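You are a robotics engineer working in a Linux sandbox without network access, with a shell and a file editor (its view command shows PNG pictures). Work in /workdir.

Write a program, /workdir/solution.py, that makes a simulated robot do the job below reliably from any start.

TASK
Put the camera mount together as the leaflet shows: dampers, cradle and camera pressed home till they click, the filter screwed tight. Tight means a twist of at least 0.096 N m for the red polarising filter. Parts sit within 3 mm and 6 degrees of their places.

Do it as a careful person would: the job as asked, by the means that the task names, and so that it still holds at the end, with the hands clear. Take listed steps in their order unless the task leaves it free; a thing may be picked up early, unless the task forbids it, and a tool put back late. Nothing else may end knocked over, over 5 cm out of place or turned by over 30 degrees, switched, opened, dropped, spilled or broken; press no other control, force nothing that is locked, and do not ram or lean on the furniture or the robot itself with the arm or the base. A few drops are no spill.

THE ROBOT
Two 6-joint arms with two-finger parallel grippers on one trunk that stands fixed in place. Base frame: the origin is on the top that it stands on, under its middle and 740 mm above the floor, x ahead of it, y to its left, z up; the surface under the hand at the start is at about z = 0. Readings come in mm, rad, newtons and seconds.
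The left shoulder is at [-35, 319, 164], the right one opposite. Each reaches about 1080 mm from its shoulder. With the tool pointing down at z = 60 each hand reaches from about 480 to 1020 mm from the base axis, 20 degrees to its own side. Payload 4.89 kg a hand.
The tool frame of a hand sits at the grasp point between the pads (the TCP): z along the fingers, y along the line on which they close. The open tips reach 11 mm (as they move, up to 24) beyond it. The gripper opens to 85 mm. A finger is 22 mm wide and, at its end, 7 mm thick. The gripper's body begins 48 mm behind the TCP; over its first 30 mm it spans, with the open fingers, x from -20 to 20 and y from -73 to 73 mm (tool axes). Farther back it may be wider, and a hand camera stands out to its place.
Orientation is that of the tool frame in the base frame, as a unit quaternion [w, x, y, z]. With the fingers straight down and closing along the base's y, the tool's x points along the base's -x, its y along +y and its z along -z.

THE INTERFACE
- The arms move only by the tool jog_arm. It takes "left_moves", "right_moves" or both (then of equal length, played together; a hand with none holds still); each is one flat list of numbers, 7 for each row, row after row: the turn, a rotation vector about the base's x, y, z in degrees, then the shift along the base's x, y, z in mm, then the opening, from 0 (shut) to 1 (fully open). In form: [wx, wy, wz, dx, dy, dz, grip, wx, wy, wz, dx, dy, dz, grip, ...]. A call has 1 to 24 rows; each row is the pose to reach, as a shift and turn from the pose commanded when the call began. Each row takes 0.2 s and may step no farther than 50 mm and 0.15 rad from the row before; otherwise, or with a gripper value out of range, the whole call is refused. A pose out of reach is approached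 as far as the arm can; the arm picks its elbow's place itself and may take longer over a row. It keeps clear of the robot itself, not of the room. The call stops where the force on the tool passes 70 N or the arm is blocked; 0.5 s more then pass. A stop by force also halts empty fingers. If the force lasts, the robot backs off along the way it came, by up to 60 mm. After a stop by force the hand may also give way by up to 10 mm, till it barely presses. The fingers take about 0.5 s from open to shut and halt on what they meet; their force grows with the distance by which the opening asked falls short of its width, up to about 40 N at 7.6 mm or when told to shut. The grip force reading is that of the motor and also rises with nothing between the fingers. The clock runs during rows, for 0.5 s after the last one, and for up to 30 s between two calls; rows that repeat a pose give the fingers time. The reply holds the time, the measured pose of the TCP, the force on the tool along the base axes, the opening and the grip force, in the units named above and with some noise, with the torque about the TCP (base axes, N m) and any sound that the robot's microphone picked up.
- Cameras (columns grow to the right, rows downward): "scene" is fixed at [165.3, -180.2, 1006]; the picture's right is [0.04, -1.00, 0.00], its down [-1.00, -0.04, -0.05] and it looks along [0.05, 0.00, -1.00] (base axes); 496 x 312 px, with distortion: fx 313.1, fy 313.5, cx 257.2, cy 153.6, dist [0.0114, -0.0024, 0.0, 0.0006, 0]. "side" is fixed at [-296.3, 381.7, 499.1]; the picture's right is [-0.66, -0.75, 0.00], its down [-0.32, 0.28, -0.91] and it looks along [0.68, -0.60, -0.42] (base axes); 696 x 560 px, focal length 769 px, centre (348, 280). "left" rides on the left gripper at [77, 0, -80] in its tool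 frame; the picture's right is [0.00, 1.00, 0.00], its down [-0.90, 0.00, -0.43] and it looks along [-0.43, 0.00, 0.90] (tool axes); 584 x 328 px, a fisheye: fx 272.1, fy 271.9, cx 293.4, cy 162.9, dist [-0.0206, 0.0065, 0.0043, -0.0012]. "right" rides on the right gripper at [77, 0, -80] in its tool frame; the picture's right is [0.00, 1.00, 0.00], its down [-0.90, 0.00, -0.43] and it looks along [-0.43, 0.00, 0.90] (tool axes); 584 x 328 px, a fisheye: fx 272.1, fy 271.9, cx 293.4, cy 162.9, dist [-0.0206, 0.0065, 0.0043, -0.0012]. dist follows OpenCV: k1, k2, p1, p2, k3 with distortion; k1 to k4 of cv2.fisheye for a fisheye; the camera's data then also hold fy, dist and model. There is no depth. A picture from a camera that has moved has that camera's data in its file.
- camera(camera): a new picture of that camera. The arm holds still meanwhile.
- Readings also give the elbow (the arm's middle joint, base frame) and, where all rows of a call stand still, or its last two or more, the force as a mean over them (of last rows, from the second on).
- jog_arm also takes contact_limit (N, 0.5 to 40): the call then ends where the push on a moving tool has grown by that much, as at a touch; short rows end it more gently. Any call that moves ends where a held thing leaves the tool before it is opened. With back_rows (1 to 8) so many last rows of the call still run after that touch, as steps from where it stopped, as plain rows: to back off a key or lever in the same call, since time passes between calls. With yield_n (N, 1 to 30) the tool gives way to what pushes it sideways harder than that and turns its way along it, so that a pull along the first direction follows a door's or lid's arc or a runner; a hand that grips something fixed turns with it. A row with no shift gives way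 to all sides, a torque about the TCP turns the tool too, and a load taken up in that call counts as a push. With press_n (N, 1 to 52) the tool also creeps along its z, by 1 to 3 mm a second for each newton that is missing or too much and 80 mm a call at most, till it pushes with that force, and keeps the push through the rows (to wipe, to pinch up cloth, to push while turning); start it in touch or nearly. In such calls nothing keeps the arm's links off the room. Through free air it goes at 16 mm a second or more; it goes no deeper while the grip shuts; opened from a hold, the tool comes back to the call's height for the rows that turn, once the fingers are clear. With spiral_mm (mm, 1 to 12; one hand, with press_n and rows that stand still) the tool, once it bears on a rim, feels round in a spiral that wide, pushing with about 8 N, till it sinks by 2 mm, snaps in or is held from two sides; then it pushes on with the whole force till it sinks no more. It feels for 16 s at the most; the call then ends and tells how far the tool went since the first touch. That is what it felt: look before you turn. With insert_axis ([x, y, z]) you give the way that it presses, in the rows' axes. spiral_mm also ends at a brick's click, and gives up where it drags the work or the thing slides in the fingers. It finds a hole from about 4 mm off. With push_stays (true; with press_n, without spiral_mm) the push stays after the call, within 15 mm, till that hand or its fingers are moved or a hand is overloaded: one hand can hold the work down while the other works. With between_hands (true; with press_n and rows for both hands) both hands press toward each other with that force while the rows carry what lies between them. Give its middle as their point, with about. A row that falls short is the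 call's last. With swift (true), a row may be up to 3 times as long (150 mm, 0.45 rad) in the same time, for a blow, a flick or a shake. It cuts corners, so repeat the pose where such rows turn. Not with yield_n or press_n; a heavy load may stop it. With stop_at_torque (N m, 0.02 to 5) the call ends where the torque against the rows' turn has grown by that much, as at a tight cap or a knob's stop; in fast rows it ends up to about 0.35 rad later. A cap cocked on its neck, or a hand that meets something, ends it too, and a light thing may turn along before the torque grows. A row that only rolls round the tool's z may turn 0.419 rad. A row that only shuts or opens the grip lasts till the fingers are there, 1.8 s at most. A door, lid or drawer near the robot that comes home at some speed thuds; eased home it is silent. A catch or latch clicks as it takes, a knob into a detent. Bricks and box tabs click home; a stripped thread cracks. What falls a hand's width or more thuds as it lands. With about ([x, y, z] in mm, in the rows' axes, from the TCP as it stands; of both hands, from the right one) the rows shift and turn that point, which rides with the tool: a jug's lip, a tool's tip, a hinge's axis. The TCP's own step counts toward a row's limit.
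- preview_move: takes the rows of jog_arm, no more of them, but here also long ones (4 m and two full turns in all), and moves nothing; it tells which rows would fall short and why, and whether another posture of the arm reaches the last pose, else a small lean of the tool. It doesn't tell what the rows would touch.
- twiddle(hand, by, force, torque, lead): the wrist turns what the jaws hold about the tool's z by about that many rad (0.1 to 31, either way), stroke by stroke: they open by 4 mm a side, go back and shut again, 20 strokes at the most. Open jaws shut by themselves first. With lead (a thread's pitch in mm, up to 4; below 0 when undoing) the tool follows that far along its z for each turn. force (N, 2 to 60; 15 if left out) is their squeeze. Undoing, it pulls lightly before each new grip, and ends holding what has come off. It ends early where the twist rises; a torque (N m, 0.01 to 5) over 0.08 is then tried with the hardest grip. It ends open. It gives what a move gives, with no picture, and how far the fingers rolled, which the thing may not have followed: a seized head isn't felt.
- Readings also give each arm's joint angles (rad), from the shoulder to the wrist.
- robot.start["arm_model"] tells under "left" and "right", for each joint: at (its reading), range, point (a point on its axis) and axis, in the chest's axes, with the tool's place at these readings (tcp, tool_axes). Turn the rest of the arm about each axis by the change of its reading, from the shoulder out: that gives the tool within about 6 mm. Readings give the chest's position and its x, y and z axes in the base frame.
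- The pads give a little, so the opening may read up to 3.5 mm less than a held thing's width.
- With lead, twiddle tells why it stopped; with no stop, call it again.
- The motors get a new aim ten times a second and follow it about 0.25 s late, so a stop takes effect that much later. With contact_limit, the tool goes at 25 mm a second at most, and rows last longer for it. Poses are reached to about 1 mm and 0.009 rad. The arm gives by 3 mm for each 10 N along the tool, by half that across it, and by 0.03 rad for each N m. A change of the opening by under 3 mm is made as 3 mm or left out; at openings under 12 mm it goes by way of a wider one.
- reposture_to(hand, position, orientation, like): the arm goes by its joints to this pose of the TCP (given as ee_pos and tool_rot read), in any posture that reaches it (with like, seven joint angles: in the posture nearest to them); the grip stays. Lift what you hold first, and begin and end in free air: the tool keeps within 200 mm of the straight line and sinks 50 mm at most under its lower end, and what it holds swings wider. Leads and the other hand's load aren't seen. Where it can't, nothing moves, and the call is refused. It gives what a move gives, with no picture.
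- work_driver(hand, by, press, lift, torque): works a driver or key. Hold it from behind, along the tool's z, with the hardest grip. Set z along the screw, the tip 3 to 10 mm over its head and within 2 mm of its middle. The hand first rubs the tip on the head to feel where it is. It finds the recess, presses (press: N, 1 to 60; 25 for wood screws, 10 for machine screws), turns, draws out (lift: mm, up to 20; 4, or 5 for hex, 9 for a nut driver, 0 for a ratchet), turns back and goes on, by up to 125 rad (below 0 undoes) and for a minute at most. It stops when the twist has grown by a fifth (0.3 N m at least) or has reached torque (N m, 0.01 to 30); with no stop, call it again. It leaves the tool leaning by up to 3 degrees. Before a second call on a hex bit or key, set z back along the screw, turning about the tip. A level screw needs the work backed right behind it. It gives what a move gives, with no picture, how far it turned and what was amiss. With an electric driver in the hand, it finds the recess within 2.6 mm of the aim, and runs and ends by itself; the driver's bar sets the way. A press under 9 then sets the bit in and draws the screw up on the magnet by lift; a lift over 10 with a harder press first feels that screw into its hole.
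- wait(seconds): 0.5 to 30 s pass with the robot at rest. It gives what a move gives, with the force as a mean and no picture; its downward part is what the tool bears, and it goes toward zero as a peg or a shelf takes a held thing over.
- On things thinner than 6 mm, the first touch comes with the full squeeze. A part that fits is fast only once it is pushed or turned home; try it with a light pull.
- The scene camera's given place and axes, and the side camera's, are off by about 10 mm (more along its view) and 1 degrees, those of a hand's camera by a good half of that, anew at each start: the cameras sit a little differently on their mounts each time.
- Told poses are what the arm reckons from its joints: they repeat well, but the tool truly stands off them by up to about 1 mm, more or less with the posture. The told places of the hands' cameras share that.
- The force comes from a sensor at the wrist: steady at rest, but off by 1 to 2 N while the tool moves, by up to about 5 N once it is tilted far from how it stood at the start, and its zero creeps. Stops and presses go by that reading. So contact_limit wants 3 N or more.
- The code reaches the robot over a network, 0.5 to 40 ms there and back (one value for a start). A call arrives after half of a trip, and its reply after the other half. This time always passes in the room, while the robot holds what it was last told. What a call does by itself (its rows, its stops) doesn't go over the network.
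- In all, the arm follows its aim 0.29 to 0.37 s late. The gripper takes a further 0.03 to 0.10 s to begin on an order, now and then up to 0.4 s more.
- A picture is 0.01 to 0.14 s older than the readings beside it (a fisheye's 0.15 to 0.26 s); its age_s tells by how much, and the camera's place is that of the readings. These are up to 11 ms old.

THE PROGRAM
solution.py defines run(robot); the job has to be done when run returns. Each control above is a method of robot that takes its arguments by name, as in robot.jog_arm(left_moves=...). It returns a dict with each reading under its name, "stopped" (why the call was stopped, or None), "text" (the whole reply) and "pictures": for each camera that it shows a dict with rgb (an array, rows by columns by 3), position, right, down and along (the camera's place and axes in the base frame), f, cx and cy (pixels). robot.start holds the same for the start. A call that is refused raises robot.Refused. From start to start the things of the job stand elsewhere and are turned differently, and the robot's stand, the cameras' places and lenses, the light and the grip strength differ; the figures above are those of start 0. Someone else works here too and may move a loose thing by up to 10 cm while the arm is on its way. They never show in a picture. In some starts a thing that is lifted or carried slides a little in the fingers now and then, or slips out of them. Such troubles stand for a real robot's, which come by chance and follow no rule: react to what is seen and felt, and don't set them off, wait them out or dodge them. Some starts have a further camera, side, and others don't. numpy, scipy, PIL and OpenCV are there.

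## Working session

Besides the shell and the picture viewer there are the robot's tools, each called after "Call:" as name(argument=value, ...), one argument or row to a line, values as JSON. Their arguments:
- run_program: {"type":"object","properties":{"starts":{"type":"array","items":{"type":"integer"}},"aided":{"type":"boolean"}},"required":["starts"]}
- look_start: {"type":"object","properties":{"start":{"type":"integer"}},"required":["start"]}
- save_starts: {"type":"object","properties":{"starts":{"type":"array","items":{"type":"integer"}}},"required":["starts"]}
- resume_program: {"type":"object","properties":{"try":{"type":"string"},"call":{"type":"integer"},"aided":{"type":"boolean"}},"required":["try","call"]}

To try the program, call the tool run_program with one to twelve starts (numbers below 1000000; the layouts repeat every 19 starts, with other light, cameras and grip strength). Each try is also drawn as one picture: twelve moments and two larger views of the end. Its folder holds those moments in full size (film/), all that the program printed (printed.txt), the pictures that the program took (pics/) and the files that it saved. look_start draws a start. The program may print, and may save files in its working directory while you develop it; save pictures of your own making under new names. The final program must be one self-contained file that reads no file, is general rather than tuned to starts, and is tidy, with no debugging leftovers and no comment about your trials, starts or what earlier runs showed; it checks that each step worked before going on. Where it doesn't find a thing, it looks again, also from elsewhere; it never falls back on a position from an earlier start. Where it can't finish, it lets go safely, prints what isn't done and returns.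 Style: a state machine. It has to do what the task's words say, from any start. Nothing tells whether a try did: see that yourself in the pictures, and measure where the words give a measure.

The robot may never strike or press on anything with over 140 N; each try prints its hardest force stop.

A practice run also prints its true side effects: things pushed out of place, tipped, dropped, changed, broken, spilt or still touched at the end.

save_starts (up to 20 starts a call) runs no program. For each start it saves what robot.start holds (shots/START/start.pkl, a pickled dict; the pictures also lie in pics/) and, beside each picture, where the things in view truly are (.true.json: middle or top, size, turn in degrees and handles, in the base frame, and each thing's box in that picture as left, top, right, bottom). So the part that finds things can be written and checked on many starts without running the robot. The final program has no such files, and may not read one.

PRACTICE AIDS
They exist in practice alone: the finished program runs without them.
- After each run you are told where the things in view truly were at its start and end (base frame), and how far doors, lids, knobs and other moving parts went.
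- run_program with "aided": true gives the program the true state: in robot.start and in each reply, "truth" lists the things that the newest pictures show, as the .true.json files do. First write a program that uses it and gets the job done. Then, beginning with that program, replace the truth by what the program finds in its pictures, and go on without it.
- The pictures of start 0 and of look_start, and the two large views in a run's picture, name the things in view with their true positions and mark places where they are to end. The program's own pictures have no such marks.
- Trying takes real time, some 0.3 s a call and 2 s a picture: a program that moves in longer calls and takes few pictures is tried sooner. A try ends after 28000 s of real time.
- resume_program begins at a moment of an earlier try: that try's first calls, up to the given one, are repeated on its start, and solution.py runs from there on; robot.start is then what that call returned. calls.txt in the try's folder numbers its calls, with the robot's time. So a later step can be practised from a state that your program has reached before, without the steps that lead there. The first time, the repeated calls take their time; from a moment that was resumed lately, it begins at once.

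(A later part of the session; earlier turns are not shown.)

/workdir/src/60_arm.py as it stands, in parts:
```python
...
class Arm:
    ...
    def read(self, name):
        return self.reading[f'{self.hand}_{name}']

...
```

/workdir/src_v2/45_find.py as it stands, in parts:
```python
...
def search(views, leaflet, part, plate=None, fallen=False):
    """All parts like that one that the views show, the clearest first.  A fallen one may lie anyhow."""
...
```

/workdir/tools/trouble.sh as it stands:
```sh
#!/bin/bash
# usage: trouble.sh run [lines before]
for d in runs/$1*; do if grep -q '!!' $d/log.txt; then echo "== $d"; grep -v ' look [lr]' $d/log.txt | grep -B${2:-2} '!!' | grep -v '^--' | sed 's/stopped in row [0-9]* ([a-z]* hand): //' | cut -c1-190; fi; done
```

View /workdir/start0/pics/000_left.png

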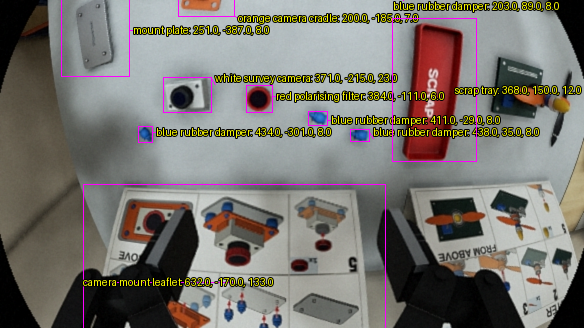

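Call:
run_program(
  starts=[29,32,33,34,35,36,37,38,39,40,41,42],
  aided=true,
)

```text
start 29: the program ran to its end; ended at 650 s after 449 calls; force stops 0; side effects: none; picture: runs/035_start29/film.png
truly, at the start (base frame, mm): mount plate middle [361.0, -113.0, 8.0], turned 126.0 degrees; blue rubber damper middle [363.0, 25.0, 8.0], turned -86.0 degrees; blue rubber damper middle [156.0, 8.0, 8.0], turned 129.0 degrees; blue rubber damper middle [487.0, -306.0, 8.0], turned -176.0 degrees; blue rubber damper middle [419.0, 21.0, 8.0], turned 22.0 degrees; orange camera cradle middle [374.0, -366.0, 7.0], turned -114.0 degrees; white survey camera middle [174.0, -64.0, 23.0], turned 84.0 degrees; red polarising filter middle [194.0, -237.0, 6.0], turned 64.0 degrees; camera mount leaflet middle [633.0, -161.0, 133.0], turned -90.0 degrees; thruster leaflet middle [632.0, 350.0, 133.0], turned -90.0 degrees; scrap tray middle [368.0, 150.0, 12.0], turned 0.0 degrees; yellow spinner cone middle [338.0, 350.0, 116.0], turned -90.0 degrees; knurled propeller nut middle [338.0, 350.0, 96.0], turned -90.0 degrees; blue clamp washer middle [338.0, 350.0, 85.0], turned -90.0 degrees; new propeller middle [338.0, 350.0, 76.0], turned -90.0 degrees
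truly, at the end (base frame, mm): mount plate middle [363.0, -114.0, 8.0], turned 128.0 degrees; blue rubber damper middle [321.0, -95.0, 22.0], turned 128.0 degrees; blue rubber damper middle [372.0, -159.0, 22.0], turned -92.0 degrees; blue rubber damper middle [405.0, -133.0, 22.0], turned -117.0 degrees; blue rubber damper middle [354.0, -69.0, 22.0], turned 143.0 degrees; orange camera cradle middle [363.0, -114.0, 34.0], turned -51.0 degrees; white survey camera middle [363.0, -114.0, 53.0], turned 129.0 degrees; red polarising filter middle [363.0, -114.0, 78.0], turned 118.0 degrees; camera mount leaflet middle [633.0, -161.0, 133.0], turned -90.0 degrees; scrap tray middle [368.0, 150.0, 12.0], turned 0.0 degrees
The camera mount is put together.

start 32: the program ran to its end; ended at 673 s after 477 calls; force stops 0; side effects: none; picture: runs/035_start32/film.png
truly, at the start (base frame, mm): mount plate middle [422.0, -124.0, 8.0], turned -55.0 degrees; blue rubber damper middle [377.0, -291.0, 8.0], turned -113.0 degrees; blue rubber damper middle [433.0, -231.0, 8.0], turned 147.0 degrees; blue rubber damper middle [380.0, -27.0, 8.0], turned -14.0 degrees; blue rubber damper middle [335.0, -140.0, 8.0], turned -68.0 degrees; orange camera cradle middle [251.0, 0.0, 7.0], turned -110.0 degrees; white survey camera middle [214.0, -345.0, 23.0], turned 67.0 degrees; red polarising filter middle [291.0, -251.0, 6.0], turned 71.0 degrees; camera mount leaflet middle [614.0, -194.0, 133.0], turned -87.0 degrees; scrap tray middle [368.0, 150.0, 12.0], turned 0.0 degrees; yellow spinner cone middle [338.0, 350.0, 116.0], turned -90.0 degrees
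truly, at the end (base frame, mm): mount plate middle [424.0, -124.0, 8.0], turned -58.0 degrees; blue rubber damper middle [428.0, -170.0, 22.0], turned -179.0 degrees; blue rubber damper middle [464.0, -148.0, 22.0], turned -137.0 degrees; blue rubber damper middle [420.0, -79.0, 22.0], turned 27.0 degrees; blue rubber damper middle [385.0, -101.0, 22.0], turned 159.0 degrees; orange camera cradle middle [424.0, -124.0, 34.0], turned -58.0 degrees; white survey camera middle [424.0, -124.0, 53.0], turned 122.0 degrees; red polarising filter middle [424.0, -124.0, 78.0], turned 124.0 degrees; camera mount leaflet middle [614.0, -194.0, 133.0], turned -87.0 degrees; scrap tray middle [368.0, 150.0, 12.0], turned 0.0 degrees
Trouble: the damper is not between the fingers
The camera mount is put together.

start 33: the program ran to its end; ended at 644 s after 436 calls; force stops 0; side effects: none; picture: runs/035_start33/film.png
truly, at the start (base frame, mm): mount plate middle [264.0, -327.0, 8.0], turned 121.0 degrees; blue rubber damper middle [324.0, -228.0, 8.0], turned 54.0 degrees; blue rubber damper middle [196.0, -11.0, 8.0], turned -90.0 degrees; blue rubber damper middle [234.0, -176.0, 8.0], turned -81.0 degrees; blue rubber damper middle [279.0, 12.0, 8.0], turned 112.0 degrees; orange camera cradle middle [310.0, -93.0, 7.0], turned -159.0 degrees; white survey camera middle [125.0, -179.0, 23.0], turned 6.0 degrees; red polarising filter middle [382.0, -203.0, 6.0], turned -109.0 degrees; camera mount leaflet middle [533.0, -237.0, 133.0], turned -87.0 degrees; scrap tray middle [318.0, 100.0, 12.0], turned 0.0 degrees; thruster leaflet middle [582.0, 300.0, 133.0], turned -90.0 degrees; yellow spinner cone middle [288.0, 300.0, 116.0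], turned -90.0 degrees; knurled propeller nut middle [288.0, 300.0, 96.0], turned -90.0 degrees; blue clamp washer middle [288.0, 300.0, 85.0], turned -90.0 degrees; new propeller middle [288.0, 300.0, 76.0], turned -90.0 degrees
truly, at the end (base frame, mm): mount plate middle [270.0, -331.0, 8.0], turned 118.0 degrees; blue rubber damper middle [232.0, -305.0, 22.0], turned 33.0 degrees; blue rubber damper middle [308.0, -357.0, 22.0], turned -54.0 degrees; blue rubber damper middle [269.0, -285.0, 22.0], turned 86.0 degrees; blue rubber damper middle [270.0, -377.0, 22.0], turned -50.0 degrees; orange camera cradle middle [270.0, -331.0, 34.0], turned 118.0 degrees; white survey camera middle [270.0, -331.0, 53.0], turned -61.0 degrees; red polarising filter middle [270.0, -331.0, 78.0], turned -112.0 degrees; camera mount leaflet middle [533.0, -237.0, 133.0], turned -87.0 degrees; scrap tray middle [318.0, 100.0, 12.0], turned 0.0 degrees
The camera mount is put together.

start 34: the program ran to its end; ended at 913 s after 647 calls; force stops 0; side effects: none; picture: runs/035_start34/film.png
truly, at the start (base frame, mm): mount plate middle [247.0, -423.0, 8.0], turned -167.0 degrees; blue rubber damper middle [362.0, -243.0, 8.0], turned -81.0 degrees; blue rubber damper middle [263.0, -176.0, 8.0], turned 173.0 degrees; blue rubber damper middle [103.0, -284.0, 8.0], turned -54.0 degrees; blue rubber damper middle [217.0, 65.0, 8.0], turned 79.0 degrees; orange camera cradle middle [297.0, 7.0, 7.0], turned 171.0 degrees; white survey camera middle [183.0, -168.0, 23.0], turned -136.0 degrees; red polarising filter middle [200.0, -63.0, 6.0], turned 12.0 degrees; camera mount leaflet middle [532.0, -170.0, 133.0], turned -90.0 degrees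; scrap tray middle [268.0, 150.0, 12.0], turned 0.0 degrees; thruster leaflet middle [532.0, 350.0, 133.0], turned -90.0 degrees
truly, at the end (base frame, mm): mount plate middle [251.0, -313.0, 8.0], turned -164.0 degrees; blue rubber damper middle [284.0, -281.0, 22.0], turned 32.0 degrees; blue rubber damper middle [296.0, -321.0, 22.0], turned -44.0 degrees; blue rubber damper middle [217.0, -345.0, 22.0], turned -103.0 degrees; blue rubber damper middle [205.0, -304.0, 22.0], turned 0.0 degrees; orange camera cradle middle [251.0, -313.0, 34.0], turned -164.0 degrees; white survey camera middle [251.0, -313.0, 53.0], turned -164.0 degrees; red polarising filter middle [251.0, -313.0, 78.0], turned 29.0 degrees; camera mount leaflet middle [532.0, -170.0, 133.0], turned -90.0 degrees; scrap tray middle [268.0, 150.0, 12.0], turned 0.0 degrees
Trouble: the damper slipped out of the fingers
Trouble: the fingers did not close on the damper as they should
Trouble: the damper is not between the fingers
The camera mount is put together.

start 35: the program ran to its end; ended at 669 s after 456 calls; force stops 0; side effects: none; picture: runs/035_start35/film.png
truly, at the start (base frame, mm): mount plate middle [364.0, -188.0, 8.0], turned 78.0 degrees; blue rubber damper middle [208.0, -200.0, 8.0], turned -145.0 degrees; blue rubber damper middle [351.0, -19.0, 8.0], turned -41.0 degrees; blue rubber damper middle [444.0, -11.0, 8.0], turned 137.0 degrees; blue rubber damper middle [111.0, -32.0, 8.0], turned -28.0 degrees; orange camera cradle middle [473.0, -222.0, 7.0], turned 111.0 degrees; white survey camera middle [396.0, -342.0, 23.0], turned -61.0 degrees; red polarising filter middle [200.0, -76.0, 6.0], turned -42.0 degrees; scrap tray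 middle [368.0, 100.0, 12.0], turned 0.0 degrees; camera mount leaflet middle [632.0, -204.0, 133.0], turned -89.0 degrees; yellow spinner cone middle [338.0, 300.0, 116.0], turned -90.0 degrees; knurled propeller nut middle [338.0, 300.0, 96.0], turned -90.0 degrees; blue clamp washer middle [338.0, 300.0, 85.0], turned -90.0 degrees; new propeller middle [338.0, 300.0, 76.0], turned -90.0 degrees; thruster leaflet middle [632.0, 300.0, 133.0], turned -90.0 degrees
truly, at the end (base frame, mm): mount plate middle [367.0, -188.0, 8.0], turned 79.0 degrees; blue rubber damper middle [354.0, -143.0, 22.0], turned 54.0 degrees; blue rubber damper middle [395.0, -151.0, 22.0], turned 29.0 degrees; blue rubber damper middle [380.0, -232.0, 22.0], turned -132.0 degrees; blue rubber damper middle [338.0, -224.0, 22.0], turned -32.0 degrees; orange camera cradle middle [367.0, -188.0, 34.0], turned 79.0 degrees; white survey camera middle [367.0, -188.0, 53.0], turned -101.0 degrees; red polarising filter middle [367.0, -188.0, 78.0], turned 44.0 degrees; scrap tray middle [368.0, 100.0, 12.0], turned 0.0 degrees; camera mount leaflet middle [632.0, -204.0, 133.0], turned -89.0 degrees
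The camera mount is put together.

start 36: the program ran to its end; ended at 771 s after 541 calls; force stops 0; side effects: none; picture: runs/035_start36/film.png
truly, at the start (base frame, mm): mount plate middle [291.0, -232.0, 8.0], turned -174.0 degrees; blue rubber damper middle [206.0, -139.0, 8.0], turned -130.0 degrees; blue rubber damper middle [239.0, -70.0, 8.0], turned 85.0 degrees; blue rubber damper middle [280.0, -89.0, 8.0], turned 102.0 degrees; blue rubber damper middle [267.0, -153.0, 8.0], turned -85.0 degrees; orange camera cradle middle [430.0, -4.0, 7.0], turned -171.0 degrees; white survey camera middle [291.0, -343.0, 23.0], turned -92.0 degrees; red polarising filter middle [418.0, -157.0, 6.0], turned -176.0 degrees; camera mount leaflet middle [582.0, -282.0, 133.0], turned -99.0 degrees; scrap tray middle [368.0, 100.0, 12.0], turned 0.0 degrees; yellow spinner cone middle [338.0, 300.0, 116.0], turned -90.0 degrees; knurled propeller nut middle [338.0, 300.0, 96.0], turned -90.0 degrees; blue clamp washer middle [338.0, 300.0, 85.0], turned -90.0 degrees; new propeller middle [338.0, 300.0, 76.0], turned -90.0 degrees; thruster leaflet middle [632.0, 300.0, 133.0], turned -90.0 degrees
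truly, at the end (base frame, mm): mount plate middle [300.0, -239.0, 8.0], turned -171.0 degrees; blue rubber damper middle [344.0, -254.0, 22.0], turned -45.0 degrees; blue rubber damper middle [256.0, -225.0, 22.0], turned 132.0 degrees; blue rubber damper middle [263.0, -266.0, 22.0], turned -110.0 degrees; blue rubber damper middle [337.0, -212.0, 22.0], turned 23.0 degrees; orange camera cradle middle [300.0, -239.0, 34.0], turned -171.0 degrees; white survey camera middle [300.0, -239.0, 53.0], turned -171.0 degrees; red polarising filter middle [300.0, -239.0, 78.0], turned -110.0 degrees; scrap tray middle [368.0, 100.0, 12.0], turned 0.0 degrees; camera mount leaflet middle [582.0, -282.0, 133.0], turned -99.0 degrees
Trouble: the cradle is not between the fingers
The camera mount is put together.

start 37: the program ran to its end; ended at 736 s after 505 calls; force stops 0; side effects: none; picture: runs/035_start37/film.png
truly, at the start (base frame, mm): mount plate middle [358.0, -479.0, 8.0], turned -178.0 degrees; blue rubber damper middle [197.0, -382.0, 8.0], turned -8.0 degrees; blue rubber damper middle [379.0, -215.0, 8.0], turned 95.0 degrees; blue rubber damper middle [324.0, -219.0, 8.0], turned -84.0 degrees; blue rubber damper middle [339.0, -152.0, 8.0], turned 101.0 degrees; orange camera cradle middle [349.0, -361.0, 7.0], turned -9.0 degrees; white survey camera middle [174.0, -146.0, 23.0], turned 63.0 degrees; red polarising filter middle [452.0, -198.0, 6.0], turned 97.0 degrees; scrap tray middle [368.0, 50.0, 12.0], turned 0.0 degrees; camera mount leaflet middle [630.0, -290.0, 133.0], turned -91.0 degrees; yellow spinner cone middle [338.0, 250.0, 116.0], turned -90.0 degrees; knurled propeller nut middle [338.0, 250.0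, 96.0], turned -90.0 degrees; blue clamp washer middle [338.0, 250.0, 85.0], turned -90.0 degrees; new propeller middle [338.0, 250.0, 76.0], turned -90.0 degrees; thruster leaflet middle [632.0, 250.0, 133.0], turned -90.0 degrees
truly, at the end (base frame, mm): mount plate middle [211.0, -253.0, 8.0], turned -172.0 degrees; blue rubber damper middle [167.0, -237.0, 22.0], turned -119.0 degrees; blue rubber damper middle [173.0, -279.0, 22.0], turned 97.0 degrees; blue rubber damper middle [249.0, -226.0, 22.0], turned -4.0 degrees; blue rubber damper middle [254.0, -268.0, 22.0], turned 13.0 degrees; orange camera cradle middle [211.0, -253.0, 34.0], turned 8.0 degrees; white survey camera middle [211.0, -253.0, 53.0], turned 8.0 degrees; red polarising filter middle [211.0, -253.0, 78.0], turned 170.0 degrees; scrap tray middle [368.0, 50.0, 12.0], turned 0.0 degrees; camera mount leaflet middle [630.0, -290.0, 133.0], turned -91.0 degrees
The camera mount is put together.

start 38: the program ran to its end; ended at 818 s after 570 calls; force stops 0; side effects: none; picture: runs/035_start38/film.png
truly, at the start (base frame, mm): mount plate middle [251.0, -387.0, 8.0], turned -174.0 degrees; blue rubber damper middle [438.0, 35.0, 8.0], turned 82.0 degrees; blue rubber damper middle [411.0, -29.0, 8.0], turned 68.0 degrees; blue rubber damper middle [434.0, -301.0, 8.0], turned -149.0 degrees; blue rubber damper middle [203.0, 89.0, 8.0], turned 166.0 degrees; orange camera cradle middle [200.0, -185.0, 7.0], turned 169.0 degrees; white survey camera middle [371.0, -215.0, 23.0], turned -87.0 degrees; red polarising filter middle [384.0, -111.0, 6.0], turned -37.0 degrees; camera mount leaflet middle [632.0, -170.0, 133.0], turned -90.0 degrees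; scrap tray middle [368.0, 150.0, 12.0], turned 0.0 degrees; yellow spinner cone middle [338.0, 350.0, 116.0], turned -90.0 degrees
truly, at the end (base frame, mm): mount plate middle [256.0, -388.0, 8.0], turned -166.0 degrees; blue rubber damper middle [301.0, -399.0, 22.0], turned 10.0 degrees; blue rubber damper middle [290.0, -358.0, 22.0], turned 166.0 degrees; blue rubber damper middle [211.0, -378.0, 22.0], turned 87.0 degrees; blue rubber damper middle [221.0, -419.0, 22.0], turned -161.0 degrees; orange camera cradle middle [256.0, -388.0, 34.0], turned -166.0 degrees; white survey camera middle [256.0, -388.0, 53.0], turned -166.0 degrees; red polarising filter middle [256.0, -388.0, 78.0], turned 27.0 degrees; camera mount leaflet middle [632.0, -170.0, 133.0], turned -90.0 degrees; scrap tray middle [368.0, 150.0, 12.0], turned 0.0 degrees
Trouble: the fingers did not close on the damper as they should
Trouble: the fingers did not close on the damper as they should
The camera mount is put together.

start 39: the program ran to its end; ended at 590 s after 404 calls; force stops 0; side effects: none; picture: runs/035_start39/film.png
truly, at the start (base frame, mm): mount plate middle [341.0, -248.0, 8.0], turned -54.0 degrees; blue rubber damper middle [362.0, -354.0, 8.0], turned 122.0 degrees; blue rubber damper middle [136.0, -222.0, 8.0], turned -32.0 degrees; blue rubber damper middle [314.0, -139.0, 8.0], turned -80.0 degrees; blue rubber damper middle [255.0, -13.0, 8.0], turned -157.0 degrees; orange camera cradle middle [428.0, -75.0, 7.0], turned 168.0 degrees; white survey camera middle [230.0, -161.0, 23.0], turned 8.0 degrees; red polarising filter middle [477.0, -359.0, 6.0], turned 145.0 degrees; camera mount leaflet middle [624.0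, -154.0, 133.0], turned -89.0 degrees; scrap tray middle [368.0, 150.0, 12.0], turned 0.0 degrees; yellow spinner cone middle [338.0, 350.0, 116.0], turned -90.0 degrees; knurled propeller nut middle [338.0, 350.0, 96.0], turned -90.0 degrees; blue clamp washer middle [338.0, 350.0, 85.0], turned -90.0 degrees; new propeller middle [338.0, 350.0, 76.0], turned -90.0 degrees; thruster leaflet middle [632.0, 350.0, 133.0], turned -90.0 degrees
truly, at the end (base frame, mm): mount plate middle [340.0, -249.0, 8.0], turned -50.0 degrees; blue rubber damper middle [350.0, -294.0, 22.0], turned -155.0 degrees; blue rubber damper middle [330.0, -204.0, 22.0], turned 94.0 degrees; blue rubber damper middle [298.0, -231.0, 22.0], turned 135.0 degrees; blue rubber damper middle [383.0, -267.0, 22.0], turned -38.0 degrees; orange camera cradle middle [340.0, -249.0, 34.0], turned 130.0 degrees; white survey camera middle [340.0, -249.0, 53.0], turned -50.0 degrees; red polarising filter middle [340.0, -249.0, 78.0], turned 143.0 degrees; camera mount leaflet middle [624.0, -154.0, 133.0], turned -89.0 degrees; scrap tray middle [368.0, 150.0, 12.0], turned 0.0 degrees
The camera mount is put together.

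start 40: the program ran to its end; ended at 620 s after 403 calls; force stops 0; side effects: none; picture: runs/035_start40/film.png
truly, at the start (base frame, mm): mount plate middle [374.0, -265.0, 8.0], turned 60.0 degrees; blue rubber damper middle [251.0, -92.0, 8.0], turned 157.0 degrees; blue rubber damper middle [169.0, -105.0, 8.0], turned 146.0 degrees; blue rubber damper middle [168.0, -156.0, 8.0], turned 68.0 degrees; blue rubber damper middle [391.0, -19.0, 8.0], turned 52.0 degrees; orange camera cradle middle [399.0, -114.0, 7.0], turned 163.0 degrees; white survey camera middle [235.0, -185.0, 23.0], turned -98.0 degrees; red polarising filter middle [309.0, -434.0, 6.0], turned 0.0 degrees; scrap tray middle [368.0, 100.0, 12.0], turned 0.0 degrees; camera mount leaflet middle [617.0, -158.0, 133.0], turned -86.0 degrees; yellow spinner cone middle [338.0, 300.0, 116.0], turned -90.0 degrees; knurled propeller nut middle [338.0, 300.0, 96.0], turned -90.0 degrees; blue clamp washer middle [338.0, 300.0, 85.0], turned -90.0 degrees; new propeller middle [338.0, 300.0, 76.0], turned -90.0 degrees
truly, at the end (base frame, mm): mount plate middle [384.0, -269.0, 8.0], turned 73.0 degrees; blue rubber damper middle [376.0, -223.0, 22.0], turned 71.0 degrees; blue rubber damper middle [352.0, -302.0, 22.0], turned -155.0 degrees; blue rubber damper middle [416.0, -236.0, 22.0], turned 12.0 degrees; blue rubber damper middle [392.0, -314.0, 22.0], turned -43.0 degrees; orange camera cradle middle [384.0, -269.0, 34.0], turned -107.0 degrees; white survey camera middle [384.0, -269.0, 53.0], turned -107.0 degrees; red polarising filter middle [384.0, -269.0, 78.0], turned 100.0 degrees; scrap tray middle [368.0, 100.0, 12.0], turned 0.0 degrees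; camera mount leaflet middle [617.0, -158.0, 133.0], turned -86.0 degrees
The camera mount is put together.

start 41: the program ran to its end; ended at 677 s after 472 calls; force stops 0; side effects: none; picture: runs/035_start41/film.png
truly, at the start (base frame, mm): mount plate middle [226.0, -191.0, 8.0], turned 123.0 degrees; blue rubber damper middle [325.0, -219.0, 8.0], turned -91.0 degrees; blue rubber damper middle [202.0, -64.0, 8.0], turned -62.0 degrees; blue rubber damper middle [104.0, -38.0, 8.0], turned 153.0 degrees; blue rubber damper middle [380.0, 0.0, 8.0], turned -25.0 degrees; orange camera cradle middle [359.0, -103.0, 7.0], turned -164.0 degrees; white survey camera middle [255.0, -385.0, 23.0], turned 39.0 degrees; red polarising filter middle [385.0, -268.0, 6.0], turned 168.0 degrees; camera mount leaflet middle [631.0, -136.0, 133.0], turned -91.0 degrees; scrap tray middle [368.0, 150.0, 12.0], turned 0.0 degrees; yellow spinner cone middle [338.0, 350.0, 116.0], turned -90.0 degrees; knurled propeller nut middle [338.0, 350.0, 96.0], turned -90.0 degrees; blue clamp washer middle [338.0, 350.0, 85.0], turned -90.0 degrees; new propeller middle [338.0, 350.0, 76.0], turned -90.0 degrees; thruster leaflet middle [632.0, 350.0, 133.0], turned -90.0 degrees
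truly, at the end (base frame, mm): mount plate middle [228.0, -191.0, 8.0], turned 128.0 degrees; blue rubber damper middle [219.0, -146.0, 22.0], turned 124.0 degrees; blue rubber damper middle [186.0, -172.0, 22.0], turned 175.0 degrees; blue rubber damper middle [237.0, -236.0, 22.0], turned -98.0 degrees; orange camera cradle middle [228.0, -191.0, 34.0], turned 128.0 degrees; white survey camera middle [228.0, -191.0, 53.0], turned 128.0 degrees; red polarising filter middle [228.0, -191.0, 78.0], turned -168.0 degrees; camera mount leaflet middle [631.0, -136.0, 133.0], turned -91.0 degrees; scrap tray middle [368.0, 150.0, 12.0], turned 0.0 degrees
Trouble: the damper is not between the fingers
The camera mount is put together.

start 42: the program ran to its end; ended at 595 s after 407 calls; force stops 0; side effects: none; picture: runs/035_start42/film.png
truly, at the start (base frame, mm): mount plate middle [289.0, -324.0, 8.0], turned -167.0 degrees; blue rubber damper middle [190.0, -95.0, 8.0], turned 9.0 degrees; blue rubber damper middle [390.0, -283.0, 8.0], turned -178.0 degrees; blue rubber damper middle [472.0, -192.0, 8.0], turned -90.0 degrees; blue rubber damper middle [362.0, -62.0, 8.0], turned -33.0 degrees; orange camera cradle middle [407.0, 29.0, 7.0], turned -26.0 degrees; white survey camera middle [366.0, -139.0, 23.0], turned 155.0 degrees; red polarising filter middle [356.0, -232.0, 6.0], turned -142.0 degrees; camera mount leaflet middle [607.0, -155.0, 133.0], turned -89.0 degrees; scrap tray middle [368.0, 150.0, 12.0], turned 0.0 degrees; yellow spinner cone middle [338.0, 350.0, 116.0], turned -90.0 degrees; knurled propeller nut middle [338.0, 350.0, 96.0], turned -90.0 degrees
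truly, at the end (base frame, mm): mount plate middle [289.0, -327.0, 8.0], turned -168.0 degrees; blue rubber damper middle [253.0, -356.0, 22.0], turned -102.0 degrees; blue rubber damper middle [325.0, -298.0, 22.0], turned -29.0 degrees; blue rubber damper middle [334.0, -339.0, 22.0], turned 43.0 degrees; blue rubber damper middle [245.0, -315.0, 22.0], turned 177.0 degrees; orange camera cradle middle [289.0, -327.0, 34.0], turned 12.0 degrees; white survey camera middle [289.0, -327.0, 53.0], turned -168.0 degrees; red polarising filter middle [289.0, -327.0, 78.0], turned -144.0 degrees; camera mount leaflet middle [607.0, -155.0, 133.0], turned -89.0 degrees; scrap tray middle [368.0, 150.0, 12.0], turned 0.0 degrees
The camera mount is put together.
```

```bash
cd /workdir; python tools/stats.py 035 1; tools/trouble.sh 035 3
```

```text
start29 grip 34 turned 1070 0.03 0.01 0.02 0.02 0.02 !-0.09 S!-0.04 presses 6 snaps 6 takes 13
start32 grip 33 turned 1077 0.02 0.03 0.02 0.04 0.03 !-0.08 S!-0.09 presses 6 snaps 6 takes 12
start33 grip 37 turned 1065 0.07 0.07 0.05 0.06 0.05 !-0.03 S!-0.07 presses 6 snaps 6 takes 12
start34 grip 43 turned 1065 0.02 0.02 0.01 0.02 0.02 !-0.08 S!-0.04 presses 6 snaps 6 takes 16
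start35 grip 38 turned 1071 0.04 0.02 0.03 0.0 0.02 !-0.12 S!-0.06 presses 6 snaps 6 takes 13
start36 grip 28 turned 1073 0.01 0.01 0.01 0.0 0.0 !-0.1 S!-0.09 presses 8 snaps 6 takes 14
start37 grip 36 turned 1065 0.02 0.03 0.03 0.03 0.02 !-0.03 S!-0.06 presses 6 snaps 6 takes 14
start38 grip 33 turned 1061 0.02 0.02 0.04 0.02 0.0 !-0.08 S!-0.01 presses 6 snaps 6 takes 14
start39 grip 39 turned 1064 0.01 0.03 0.0 0.01 0.02 !-0.08 S!-0.05 presses 6 snaps 6 takes 11
start40 grip 35 turned 1059 -0.01 -0.01 -0.01 -0.01 0.0 !-0.09 S!-0.12 presses 6 snaps 6 takes 11
start41 grip 32 turned 1067 0.01 0.02 0.01 0.02 0.0 !-0.07 S!-0.06 presses 6 snaps 6 takes 12
start42 grip 41 turned 1062 0.01 0.02 0.02 0.02 0.0 !0.08 S!-0.1 presses 6 snaps 6 takes 11
align camera load_sits_well 13 low [(0.56, '38'), (0.6, '35'), (0.61, '39')] med 0.64 maxd [1.  1.1 2.8] [0.  1.9 0.7]
align camera track_mount 13 low [(0.84, '42'), (0.85, '32'), (0.86, '38')] med 0.9 maxd [1.5 1.9 0. ] [0.  0.  0.3]
align cradle load_sits_well 12 low [(0.85, '38'), (0.86, '41'), (0.86, '42')] med 0.89 maxd [0.7 1.  2.2] [0.  0.6 0.3]
align cradle track_mount 12 low [(0.57, '42'), (0.68, '40'), (0.7, '29')] med 0.8 maxd [0.6 2.  0. ] [0.  0.  0.5]
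align damper load_sits_well 49 low [(0.58, '38'), (0.58, '41'), (0.6, '42')] med 0.8 maxd [0.8 1.8 2.9] [0.  1.2 0. ]
align damper track_mount 49 low [(0.49, '42'), (0.49, '42'), (0.57, '29')] med 0.76 maxd [1.5 2.2 0. ] [0.  0.  1.1]
align filter load_sits_well 12 low [(0.68, '35'), (0.68, '41'), (0.7, '40')] med 0.73 maxd [1.2 1.2 1.3] [0.  1.2 0. ]
align filter track_mount 12 low [(0.73, '42'), (0.75, '29'), (0.75, '41')] med 0.79 maxd [1.9 0.8 0. ] [0.  0.  0.4]
approach camera spot 13 low [(0.53, '42'), (0.71, '36'), (0.71, '37')] med 0.74 maxd [0.8 1.  0. ] [0.  0.  1.7]
approach cradle spot 12 low [(0.64, '42'), (0.84, '29'), (0.85, '40')] med 0.93 maxd [1.5 0.6 0. ] [0.  0.  0.1]
approach damper spot 108 low [(0.0, '35'), (0.0, '38'), (0.0, '39')] med 0.91 maxd [3.4 3.6 0. ] [ 0.  0. 31.]
approach filter spot 12 low [(0.79, '42'), (0.81, '29'), (0.83, '38')] med 0.86 maxd [1.1 0.9 0. ] [0.  0.  7.4]
approach plate spot 4 low [(0.78, '37'), (0.79, '37'), (0.87, '34')] med 0.87 maxd [0.4 0.3 0. ] [0.  0.  0.2]
inspect camera inspect 12 low [(0.58, '36'), (0.58, '38'), (0.58, '42')] med 0.64 maxd [1.  0.3 0. ] [0. 0. 1.]
inspect camera spot 12 low [(0.66, '42'), (0.7, '41'), (0.72, '32')] med 0.76 maxd [0.6 0.7 0. ] [0.  0.  0.4]
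inspect cradle inspect 12 low [(0.68, '42'), (0.73, '32'), (0.84, '29')] med 0.88 maxd [0. 0. 0.] [0. 0. 0.]
inspect cradle spot 12 low [(0.68, '42'), (0.73, '32'), (0.84, '29')] med 0.88 maxd [0.6 0.8 0. ] [0.  0.  0.6]
inspect damper inspect 48 low [(0.79, '42'), (0.79, '42'), (0.83, '42')] med 0.94 maxd [1.4 0.7 0. ] [ 0.   0.  12.5]
inspect damper spot 48 low [(0.59, '42'), (0.63, '42'), (0.67, '42')] med 0.83 maxd [1.1 1.  0. ] [0.  0.  1.6]
inspect filter inspect 12 low [(0.55, '42'), (0.7, '29'), (0.72, '41')] med 0.76 maxd [0.5 0.4 0. ] [0.  0.  8.4]
inspect filter spot 12 low [(0.55, '42'), (0.69, '38'), (0.71, '29')] med 0.74 maxd [0.7 0.9 0. ] [0.  0.  1.7]
regrip filter track_mount 72 low [(0.51, '42'), (0.54, '42'), (0.56, '29')] med 0.72 maxd [3.9 1.4 0. ] [0.  0.  7.6]
seek camera spot 1 low [(0.87, '36')] med 0.87 maxd [0.3 0.4 0. ] [0. 0. 0.]
seek cradle spot 1 low [(0.83, '36')] med 0.83 maxd [0.  0.2 0. ] [0. 0. 0.]
seek damper spot 64 low [(0.55, '42'), (0.56, '42'), (0.58, '42')] med 0.79 maxd [1.8 1.4 0. ] [0.  0.  0.9]
seek plate spot 4 low [(0.18, '37'), (0.76, '37'), (0.78, '37')] med 0.78 maxd [0.7 1.4 0. ] [0.  0.  0.9]
seek t45.5 spot 1 low [(0.81, '32')] med 0.81 maxd [0.2 0.2 0. ] [0.  0.  0.2]
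seek t46.3 spot 2 low [(0.69, '39'), (0.92, '34')] med 0.92 maxd [1.1 0.2 0. ] [0.  0.  0.8]
seek t46.4 spot 1 low [(0.74, '33')] med 0.74 maxd [0. 0. 0.] [0. 0. 0.]
seek t46.8 spot 1 low [(0.73, '41')] med 0.73 maxd [0.8 0.3 0. ] [0.  0.  0.5]
seek t47.0 spot 1 low [(0.83, '36')] med 0.83 maxd [0.6 0.3 0. ] [0.  0.  0.3]
seek t47.1 spot 1 low [(0.63, '29')] med 0.63 maxd [1.1 1.  0. ] [0.  0.  0.4]
seek t47.2 spot 1 low [(0.62, '42')] med 0.62 maxd [0.4 1.3 0. ] [0.  0.  0.2]
seek t47.4 spot 1 low [(0.85, '40')] med 0.85 maxd [0.3 0.6 0. ] [0.  0.  0.1]
seek t47.6 spot 1 low [(0.83, '38')] med 0.83 maxd [0.3 0.4 0. ] [0.  0.  0.1]
seek t47.8 spot 1 low [(0.82, '35')] med 0.82 maxd [0.2 0.2 0. ] [0.  0.  0.2]
seek t47.9 spot 1 low [(0.9, '37')] med 0.9 maxd [0.6 0.4 0. ] [0.  0.  0.3]
take camera take 13 low [(0.46, '42'), (0.47, '29'), (0.58, '35')] med 0.62 maxd [0.5 0.6 0. ] [0.  0.  1.3]
take cradle take 13 low [(0.0, '36'), (0.55, '42'), (0.71, '29')] med 0.82 maxd [1.3 0.6 0. ] [0.  0.  0.1]
take damper take 112 low [(0.0, '32'), (0.0, '34'), (0.0, '41')] med 0.85 maxd [2.  1.9 0. ] [ 0.   0.  20.3]
take filter take 12 low [(0.69, '42'), (0.74, '40'), (0.75, '29')] med 0.78 maxd [0.6 0.4 0. ] [0.  0.  8.6]
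take plate take 3 low [(0.68, '37'), (0.74, '34'), (0.78, '37')] med 0.74 maxd [0.2 0.4 0. ] [0.  0.  0.3]
== runs/035_start32
take damper t325.9 cpu13
   #240 t328.7 l {'contact_limit': 5} [365.7, -294.4, 27.5] 74 aim [366.2, -294.1, 28.0] F [-0.3, 0.6, 0.9] Mz 0.0 gap 35.5 0.0 
      fit take/blue [366.2, -294.1, 0.0] d [0.0, 0.0, 0.0] w [0.0, 0.0, 0.0] score 0.00 shown 0.00
  !! Trouble('the damper is not between the fingers')
== runs/035_start34
   grasp left mount 0 0 36
align damper t348.4 cpu14
   #260 t353.3 l {} [235.4, -248.5, 57.8] 29 aim [235.8, -248.2, 58.3] F [0.7, 0.9, 0.0] Mz 0.0 gap 0.0 34.4 ['head pan, tilt: [-0.279, 1.147]', 'the held thing left the tool']
  !! Trouble('the damper slipped out of the fingers')
   #323 t439.6 l {'contact_limit': 5} [258.6, -249.5, 24.1] 106 aim [258.9, -249.1, 24.5] F [0.4, 0.3, 0.7] Mz 0.0 gap 45.2 0.0 ['head pan, tilt: [-0.279, 1.147]']
      fit take/blue [246.4, -253.0, 8.4] d [0.1, -0.4, 0.0] w [0.0, -0.0, -0.3] score 0.59 shown 1.00
   #325 t441.7 l {} [258.6, -249.5, 24.4] 106 aim [258.6, -249.5, 24.1] F [-0.1, 0.3, 1.2] Mz 0.0 gap 19.0 43.1 ['head pan, tilt: [-0.279, 1.147]']
  !! Trouble('the fingers did not close on the damper as they should')
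take damper t522.6 cpu33
   #387 t526.1 l {'contact_limit': 5} [257.9, -248.9, 24.7] 106 aim [258.6, -249.2, 24.5] F [-0.2, 0.7, 0.7] Mz 0.0 gap 45.2 0.0 ['head pan, tilt: [-0.279, 1.147]']
      fit take/blue [246.1, -252.7, 8.4] d [0.0, 0.0, 0.0] w [0.0, 0.0, 0.0] score 0.00 shown 0.00
  !! Trouble('the damper is not between the fingers')
== runs/035_start36
take cradle t407.8 cpu15
   #300 t410.1 l {'contact_limit': 5} [430.2, -5.0, 26.8] 9 aim [429.5, -4.8, 26.3] F [0.0, -0.1, 0.0] Mz -0.01 gap 68.4 0.2 
      fit take/orange [429.5, -4.8, 0.0] d [0.0, 0.0, 0.0] w [0.0, 0.0, 0.0] score 0.00 shown 0.00
  !! Trouble('the cradle is not between the fingers')
== runs/035_start38
   #55 t77.2 l {'contact_limit': 5} [429.1, -223.3, 24.9] 179 aim [429.2, -223.5, 24.5] F [0.2, -0.5, 0.3] Mz 0.02 gap 45.2 0.1 
      fit take/blue [428.7, -235.2, 8.4] d [-0.4, 1.3, 0.0] w [0.0, 0.0, -1.8] score 0.54 shown 1.00
   #57 t78.9 l {} [429.0, -223.3, 25.1] 179 aim [429.1, -223.3, 24.9] F [0.1, 0.0, 0.9] Mz 0.02 gap 20.0 32.8 
  !! Trouble('the fingers did not close on the damper as they should')
   #284 t392.9 l {'contact_limit': 5} [429.0, -222.2, 25.0] 178 aim [428.9, -222.2, 24.5] F [-0.6, -0.5, -0.1] Mz 0.02 gap 45.2 0.1 
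      fit take/blue [428.7, -235.1, 8.4] d [0.1, 0.0, 0.0] w [0.0, -0.0, 0.0] score 0.56 shown 1.00
   #286 t394.7 l {} [429.0, -222.3, 25.2] 178 aim [429.0, -222.2, 25.0] F [-0.1, -0.2, 0.1] Mz 0.01 gap 20.0 32.9 
  !! Trouble('the fingers did not close on the damper as they should')
== runs/035_start41
take damper t64.2 cpu8
   #49 t66.4 l {'contact_limit': 5} [325.3, -215.2, 26.4] 90 aim [325.3, -215.6, 26.4] F [-1.1, 1.1, 1.9] Mz 0.04 gap 35.6 0.0 
      fit take/blue [325.4, -232.2, 8.4] d [0.0, 0.0, 0.0] w [0.0, 0.0, 0.0] score 0.00 shown 0.00
  !! Trouble('the damper is not between the fingers')
```

```bash
cd /workdir && grep -h -A2 "gap 4[45]\.[0-9] 0\.[0-9]" runs/03*/log.txt | grep "l {} " | sed 's/.*gap/gap/' | cut -c1-16 | sort | uniq -c; grep -v ' look [lr]' runs/035_start36/log.txt | grep -n -A12 "^align camera\|^align cradle" | sed 's/stopped in row [0-9]* ([a-z]* hand): //' | cut -c1-200; grep -c . runs/035_start36/log.txt; grep -A1 "^press" runs/035_start36/log.txt | cut -c1-220
```

```text
      5 gap 45.2 0.1 ['h
      1 gap 45.2 0.2 ['h
156:align cradle t499.1 cpu26
157-      fit load_sits_well/orange [337.9, -229.7, 45.6] d [0.4, -0.4, -0.1] w [0.0, 0.5, 0.2] score 0.89 shown 0.73
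158-      fit track_mount/light [294.1, -232.5, 0.0] d [0.3, 0.9, 0.0] w [0.0, 0.0, 0.0] score 0.79 shown 1.00
159-press cradle t510.8 cpu26
160-   #377 t516.1 l {'contact_limit': 34} [293.8, -232.7, 52.1] -174 aim [293.5, -231.8, 36.9] F [-0.2, 0.2, 1.3] Mz -0.01 gap 46.8 27.5 ['heard: snap', 'TOUCH']
161-inspect cradle t519.1 cpu26
162-      fit spot/orange [294.4, -232.7, 0.0] d [0.4, -0.2, 0.0] w [0.0, 0.0, -0.0] score 0.87 shown 1.00
163-      fit inspect/orange [294.4, -232.7, 27.0] d [-0.0, 0.0, 0.0] w [0.0, 0.0, 0.0] score 0.87 shown 1.00
164-choose cradle t522.9 cpu26
165-approach camera t522.9 cpu26
166-      fit spot/light [291.5, -344.8, 0.0] d [-0.3, -0.4, 0.0] w [0.0, 0.0, -0.6] score 0.75 shown 1.00
167-take camera t532.3 cpu27
168-   #393 t535.5 l {'contact_limit': 5} [291.5, -344.6, 36.8] 88 aim [291.5, -344.8, 36.8] F [-0.2, 0.0, -0.2] Mz 0.0 gap 64.1 0.1 
--
172:align camera t538.9 cpu27
173-      fit load_sits_well/light [275.3, -235.5, 51.4] d [0.9, 0.5, -0.1] w [-0.0, 0.9, -0.3] score 0.64 shown 0.67
174-      fit track_mount/orange [293.0, -233.2, 0.0] d [-1.5, -0.5, 0.0] w [0.0, 0.0, -0.2] score 0.91 shown 0.93
175-press camera t551.2 cpu27
176-   #407 t554.8 l {'contact_limit': 32} [292.4, -233.2, 75.6] 5 aim [292.9, -233.7, 51.6] F [-0.2, 0.0, -1.5] Mz -0.01 gap 40.0 27.8 ['TOUCH']
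177-put_back camera t554.8 cpu27
178-set_down camera t556.2 cpu27
179-   #412 t564.3 l {'contact_limit': 3.5} [269.6, -149.6, 37.1] 5 aim [269.3, -149.6, 31.1] F [0.7, -0.5, -0.5] Mz -0.01 gap 40.0 27.9 ['TOUCH']
180-seek camera t567.9 cpu28
181-      fit spot/orange [292.7, -233.6, 0.0] d [-0.3, -0.4, 0.0] w [0.0, 0.0, 0.0] score 0.87 shown 1.00
182-choose plate t572.1 cpu28
183-approach camera t572.1 cpu28
184-      fit spot/light [270.6, -149.9, 0.0] d [0.6, 0.1, 0.0] w [0.0, 0.0, 0.6] score 0.71 shown 1.00
--
190:align camera t586.2 cpu29
191-      fit load_sits_well/light [273.8, -235.2, 51.1] d [0.5, 0.2, 0.2] w [0.0, 1.2, -0.3] score 0.67 shown 0.67
192-      fit track_mount/orange [292.9, -233.3, 0.0] d [0.2, 0.3, 0.0] w [0.0, 0.0, -0.1] score 0.91 shown 0.94
193-press camera t595.8 cpu29
194-   #441 t600.9 l {'contact_limit': 32} [293.3, -233.1, 67.5] 5 aim [293.4, -233.1, 52.0] F [0.4, 0.3, 0.4] Mz 0.0 gap 40.0 27.7 ['heard: snap', 'TOUCH']
195-inspect camera t604.2 cpu29
196-      fit spot/orange [292.7, -233.7, 0.0] d [-0.2, -0.4, 0.0] w [0.0, 0.0, 0.1] score 0.72 shown 1.00
197-      fit inspect/light [292.6, -233.6, 30.0] d [-0.1, 0.0, 0.0] w [0.0, 0.0, 0.1] score 0.58 shown 1.00
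198-choose camera t607.9 cpu29
199-approach filter t607.9 cpu29
200-      fit spot/red [418.5, -157.9, 0.0] d [-0.8, -0.5, 0.0] w [0.0, 0.0, -0.7] score 0.87 shown 1.00
201-take filter t617.2 cpu29
202-   #458 t619.4 l {'contact_limit': 5} [418.3, -158.3, 25.5] 81 aim [418.5, -157.9, 25.0] F [0.4, 0.0, -0.4] Mz -0.02 gap 55.1 0.2 
328
press damper t113.9 cpu10
   #86 t119.0 l {'contact_limit': 25} [330.5, -206.0, 36.1] -144 aim [330.0, -206.1, 24.8] F [-0.2, 0.4, 0.6] Mz 0.01 gap 16.6 27.8 ['heard: snap', 'stopped in row 23 (left hand): TOUCH']
--
press damper t186.1 cpu11
   #140 t191.1 l {'contact_limit': 25} [335.4, -249.3, 36.6] 155 aim [335.2, -248.8, 24.3] F [0.1, 0.3, 1.2] Mz 0.0 gap 16.9 28.1 ['heard: snap', 'stopped in row 23 (left hand): TOUCH']
--
press damper t260.1 cpu13
   #194 t265.5 l {'contact_limit': 25} [252.6, -257.7, 36.8] 36 aim [252.7, -256.7, 25.9] F [-0.4, 0.2, 0.1] Mz 0.0 gap 16.6 28.2 ['heard: snap', 'stopped in row 24 (left hand): TOUCH']
--
press damper t338.2 cpu14
   #248 t343.6 l {'contact_limit': 25} [249.4, -215.7, 36.4] -24 aim [249.8, -215.2, 25.8] F [-3.4, 3.1, 22.3] Mz -0.01 gap 16.6 27.8 
--
press damper t387.8 cpu15
   #284 t392.9 l {'contact_limit': 25} [249.3, -214.9, 36.5] -25 aim [249.6, -215.0, 25.0] F [-0.1, 0.0, 0.2] Mz -0.01 gap 16.6 27.8 ['heard: snap', 'stopped in row 22 (left hand): TOUCH']
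--
press cradle t510.8 cpu26
   #377 t516.1 l {'contact_limit': 34} [293.8, -232.7, 52.1] -174 aim [293.5, -231.8, 36.9] F [-0.2, 0.2, 1.3] Mz -0.01 gap 46.8 27.5 ['heard: snap', 'stopped in row 24 (left hand): TOUCH']
--
press camera t551.2 cpu27
   #407 t554.8 l {'contact_limit': 32} [292.4, -233.2, 75.6] 5 aim [292.9, -233.7, 51.6] F [-0.2, 0.0, -1.5] Mz -0.01 gap 40.0 27.8 ['stopped in row 15 (left hand): TOUCH']
--
press camera t595.8 cpu29
   #441 t600.9 l {'contact_limit': 32} [293.3, -233.1, 67.5] 5 aim [293.4, -233.1, 52.0] F [0.4, 0.3, 0.4] Mz 0.0 gap 40.0 27.7 ['heard: snap', 'stopped in row 23 (left hand): TOUCH']
```

```bash
cd /workdir && python - <<'E'
import re,glob,collections
C=collections.defaultdict(list)
for f in sorted(glob.glob('runs/0[23]*/log.txt')):
    L=open(f).read().split('\n')
    for i,l in enumerate(L):
        if l.startswith('take '):
            kind=l.split()[1]; op=None
            for m in L[i+1:i+6]:
                if not m.startswith(' '): break
                g=re.search(r"gap (\S+) (\S+)",m)
                if g and 'contact_limit' in m: op=round(float(g[1])/3)*3
                elif g and op: C[kind,op].append(float(g[1]))
for k,v in sorted(C.items()): print(k,len(v),sorted(collections.Counter(round(x) for x in v).items()))
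E
python - <<'E'
import re,glob,collections
C=collections.defaultdict(list)
for f in sorted(glob.glob('/workdir/runs/0[23]*/log.txt')):
    L=open(f).read().split('\n')
    for i,l in enumerate(L):
        if l.startswith('press '):
            m=L[i+1]; r=re.search(r'row (\d+)',m)
            C[l.split()[1],'snap' in m].append(int(r[1]) if r else 99)
for k,v in sorted(C.items()): print(k,len(v),sorted(collections.Counter(v).items()))
E
```

```text
('camera', 63) 41 [(40, 41)]
('camera', 66) 2 [(40, 2)]
('camera', 81) 2 [(58, 2)]
('cradle', 69) 35 [(47, 35)]
('damper', 27) 1 [(13, 1)]
('damper', 36) 270 [(12, 47), (13, 95), (16, 73), (17, 55)]
('damper', 45) 4 [(19, 1), (20, 3)]
('filter', 54) 39 [(32, 17), (33, 2), (34, 13), (35, 7)]
('plate', 84) 13 [(26, 1), (66, 12)]
('camera', False) 1 [(15, 1)]
('camera', True) 32 [(19, 1), (20, 1), (21, 2), (22, 8), (23, 10), (24, 4), (99, 6)]
('cradle', True) 34 [(20, 1), (21, 3), (22, 5), (23, 11), (24, 10), (99, 4)]
('damper', False) 1 [(99, 1)]
('damper', True) 147 [(19, 2), (20, 2), (21, 14), (22, 39), (23, 43), (24, 16), (99, 31)]
```

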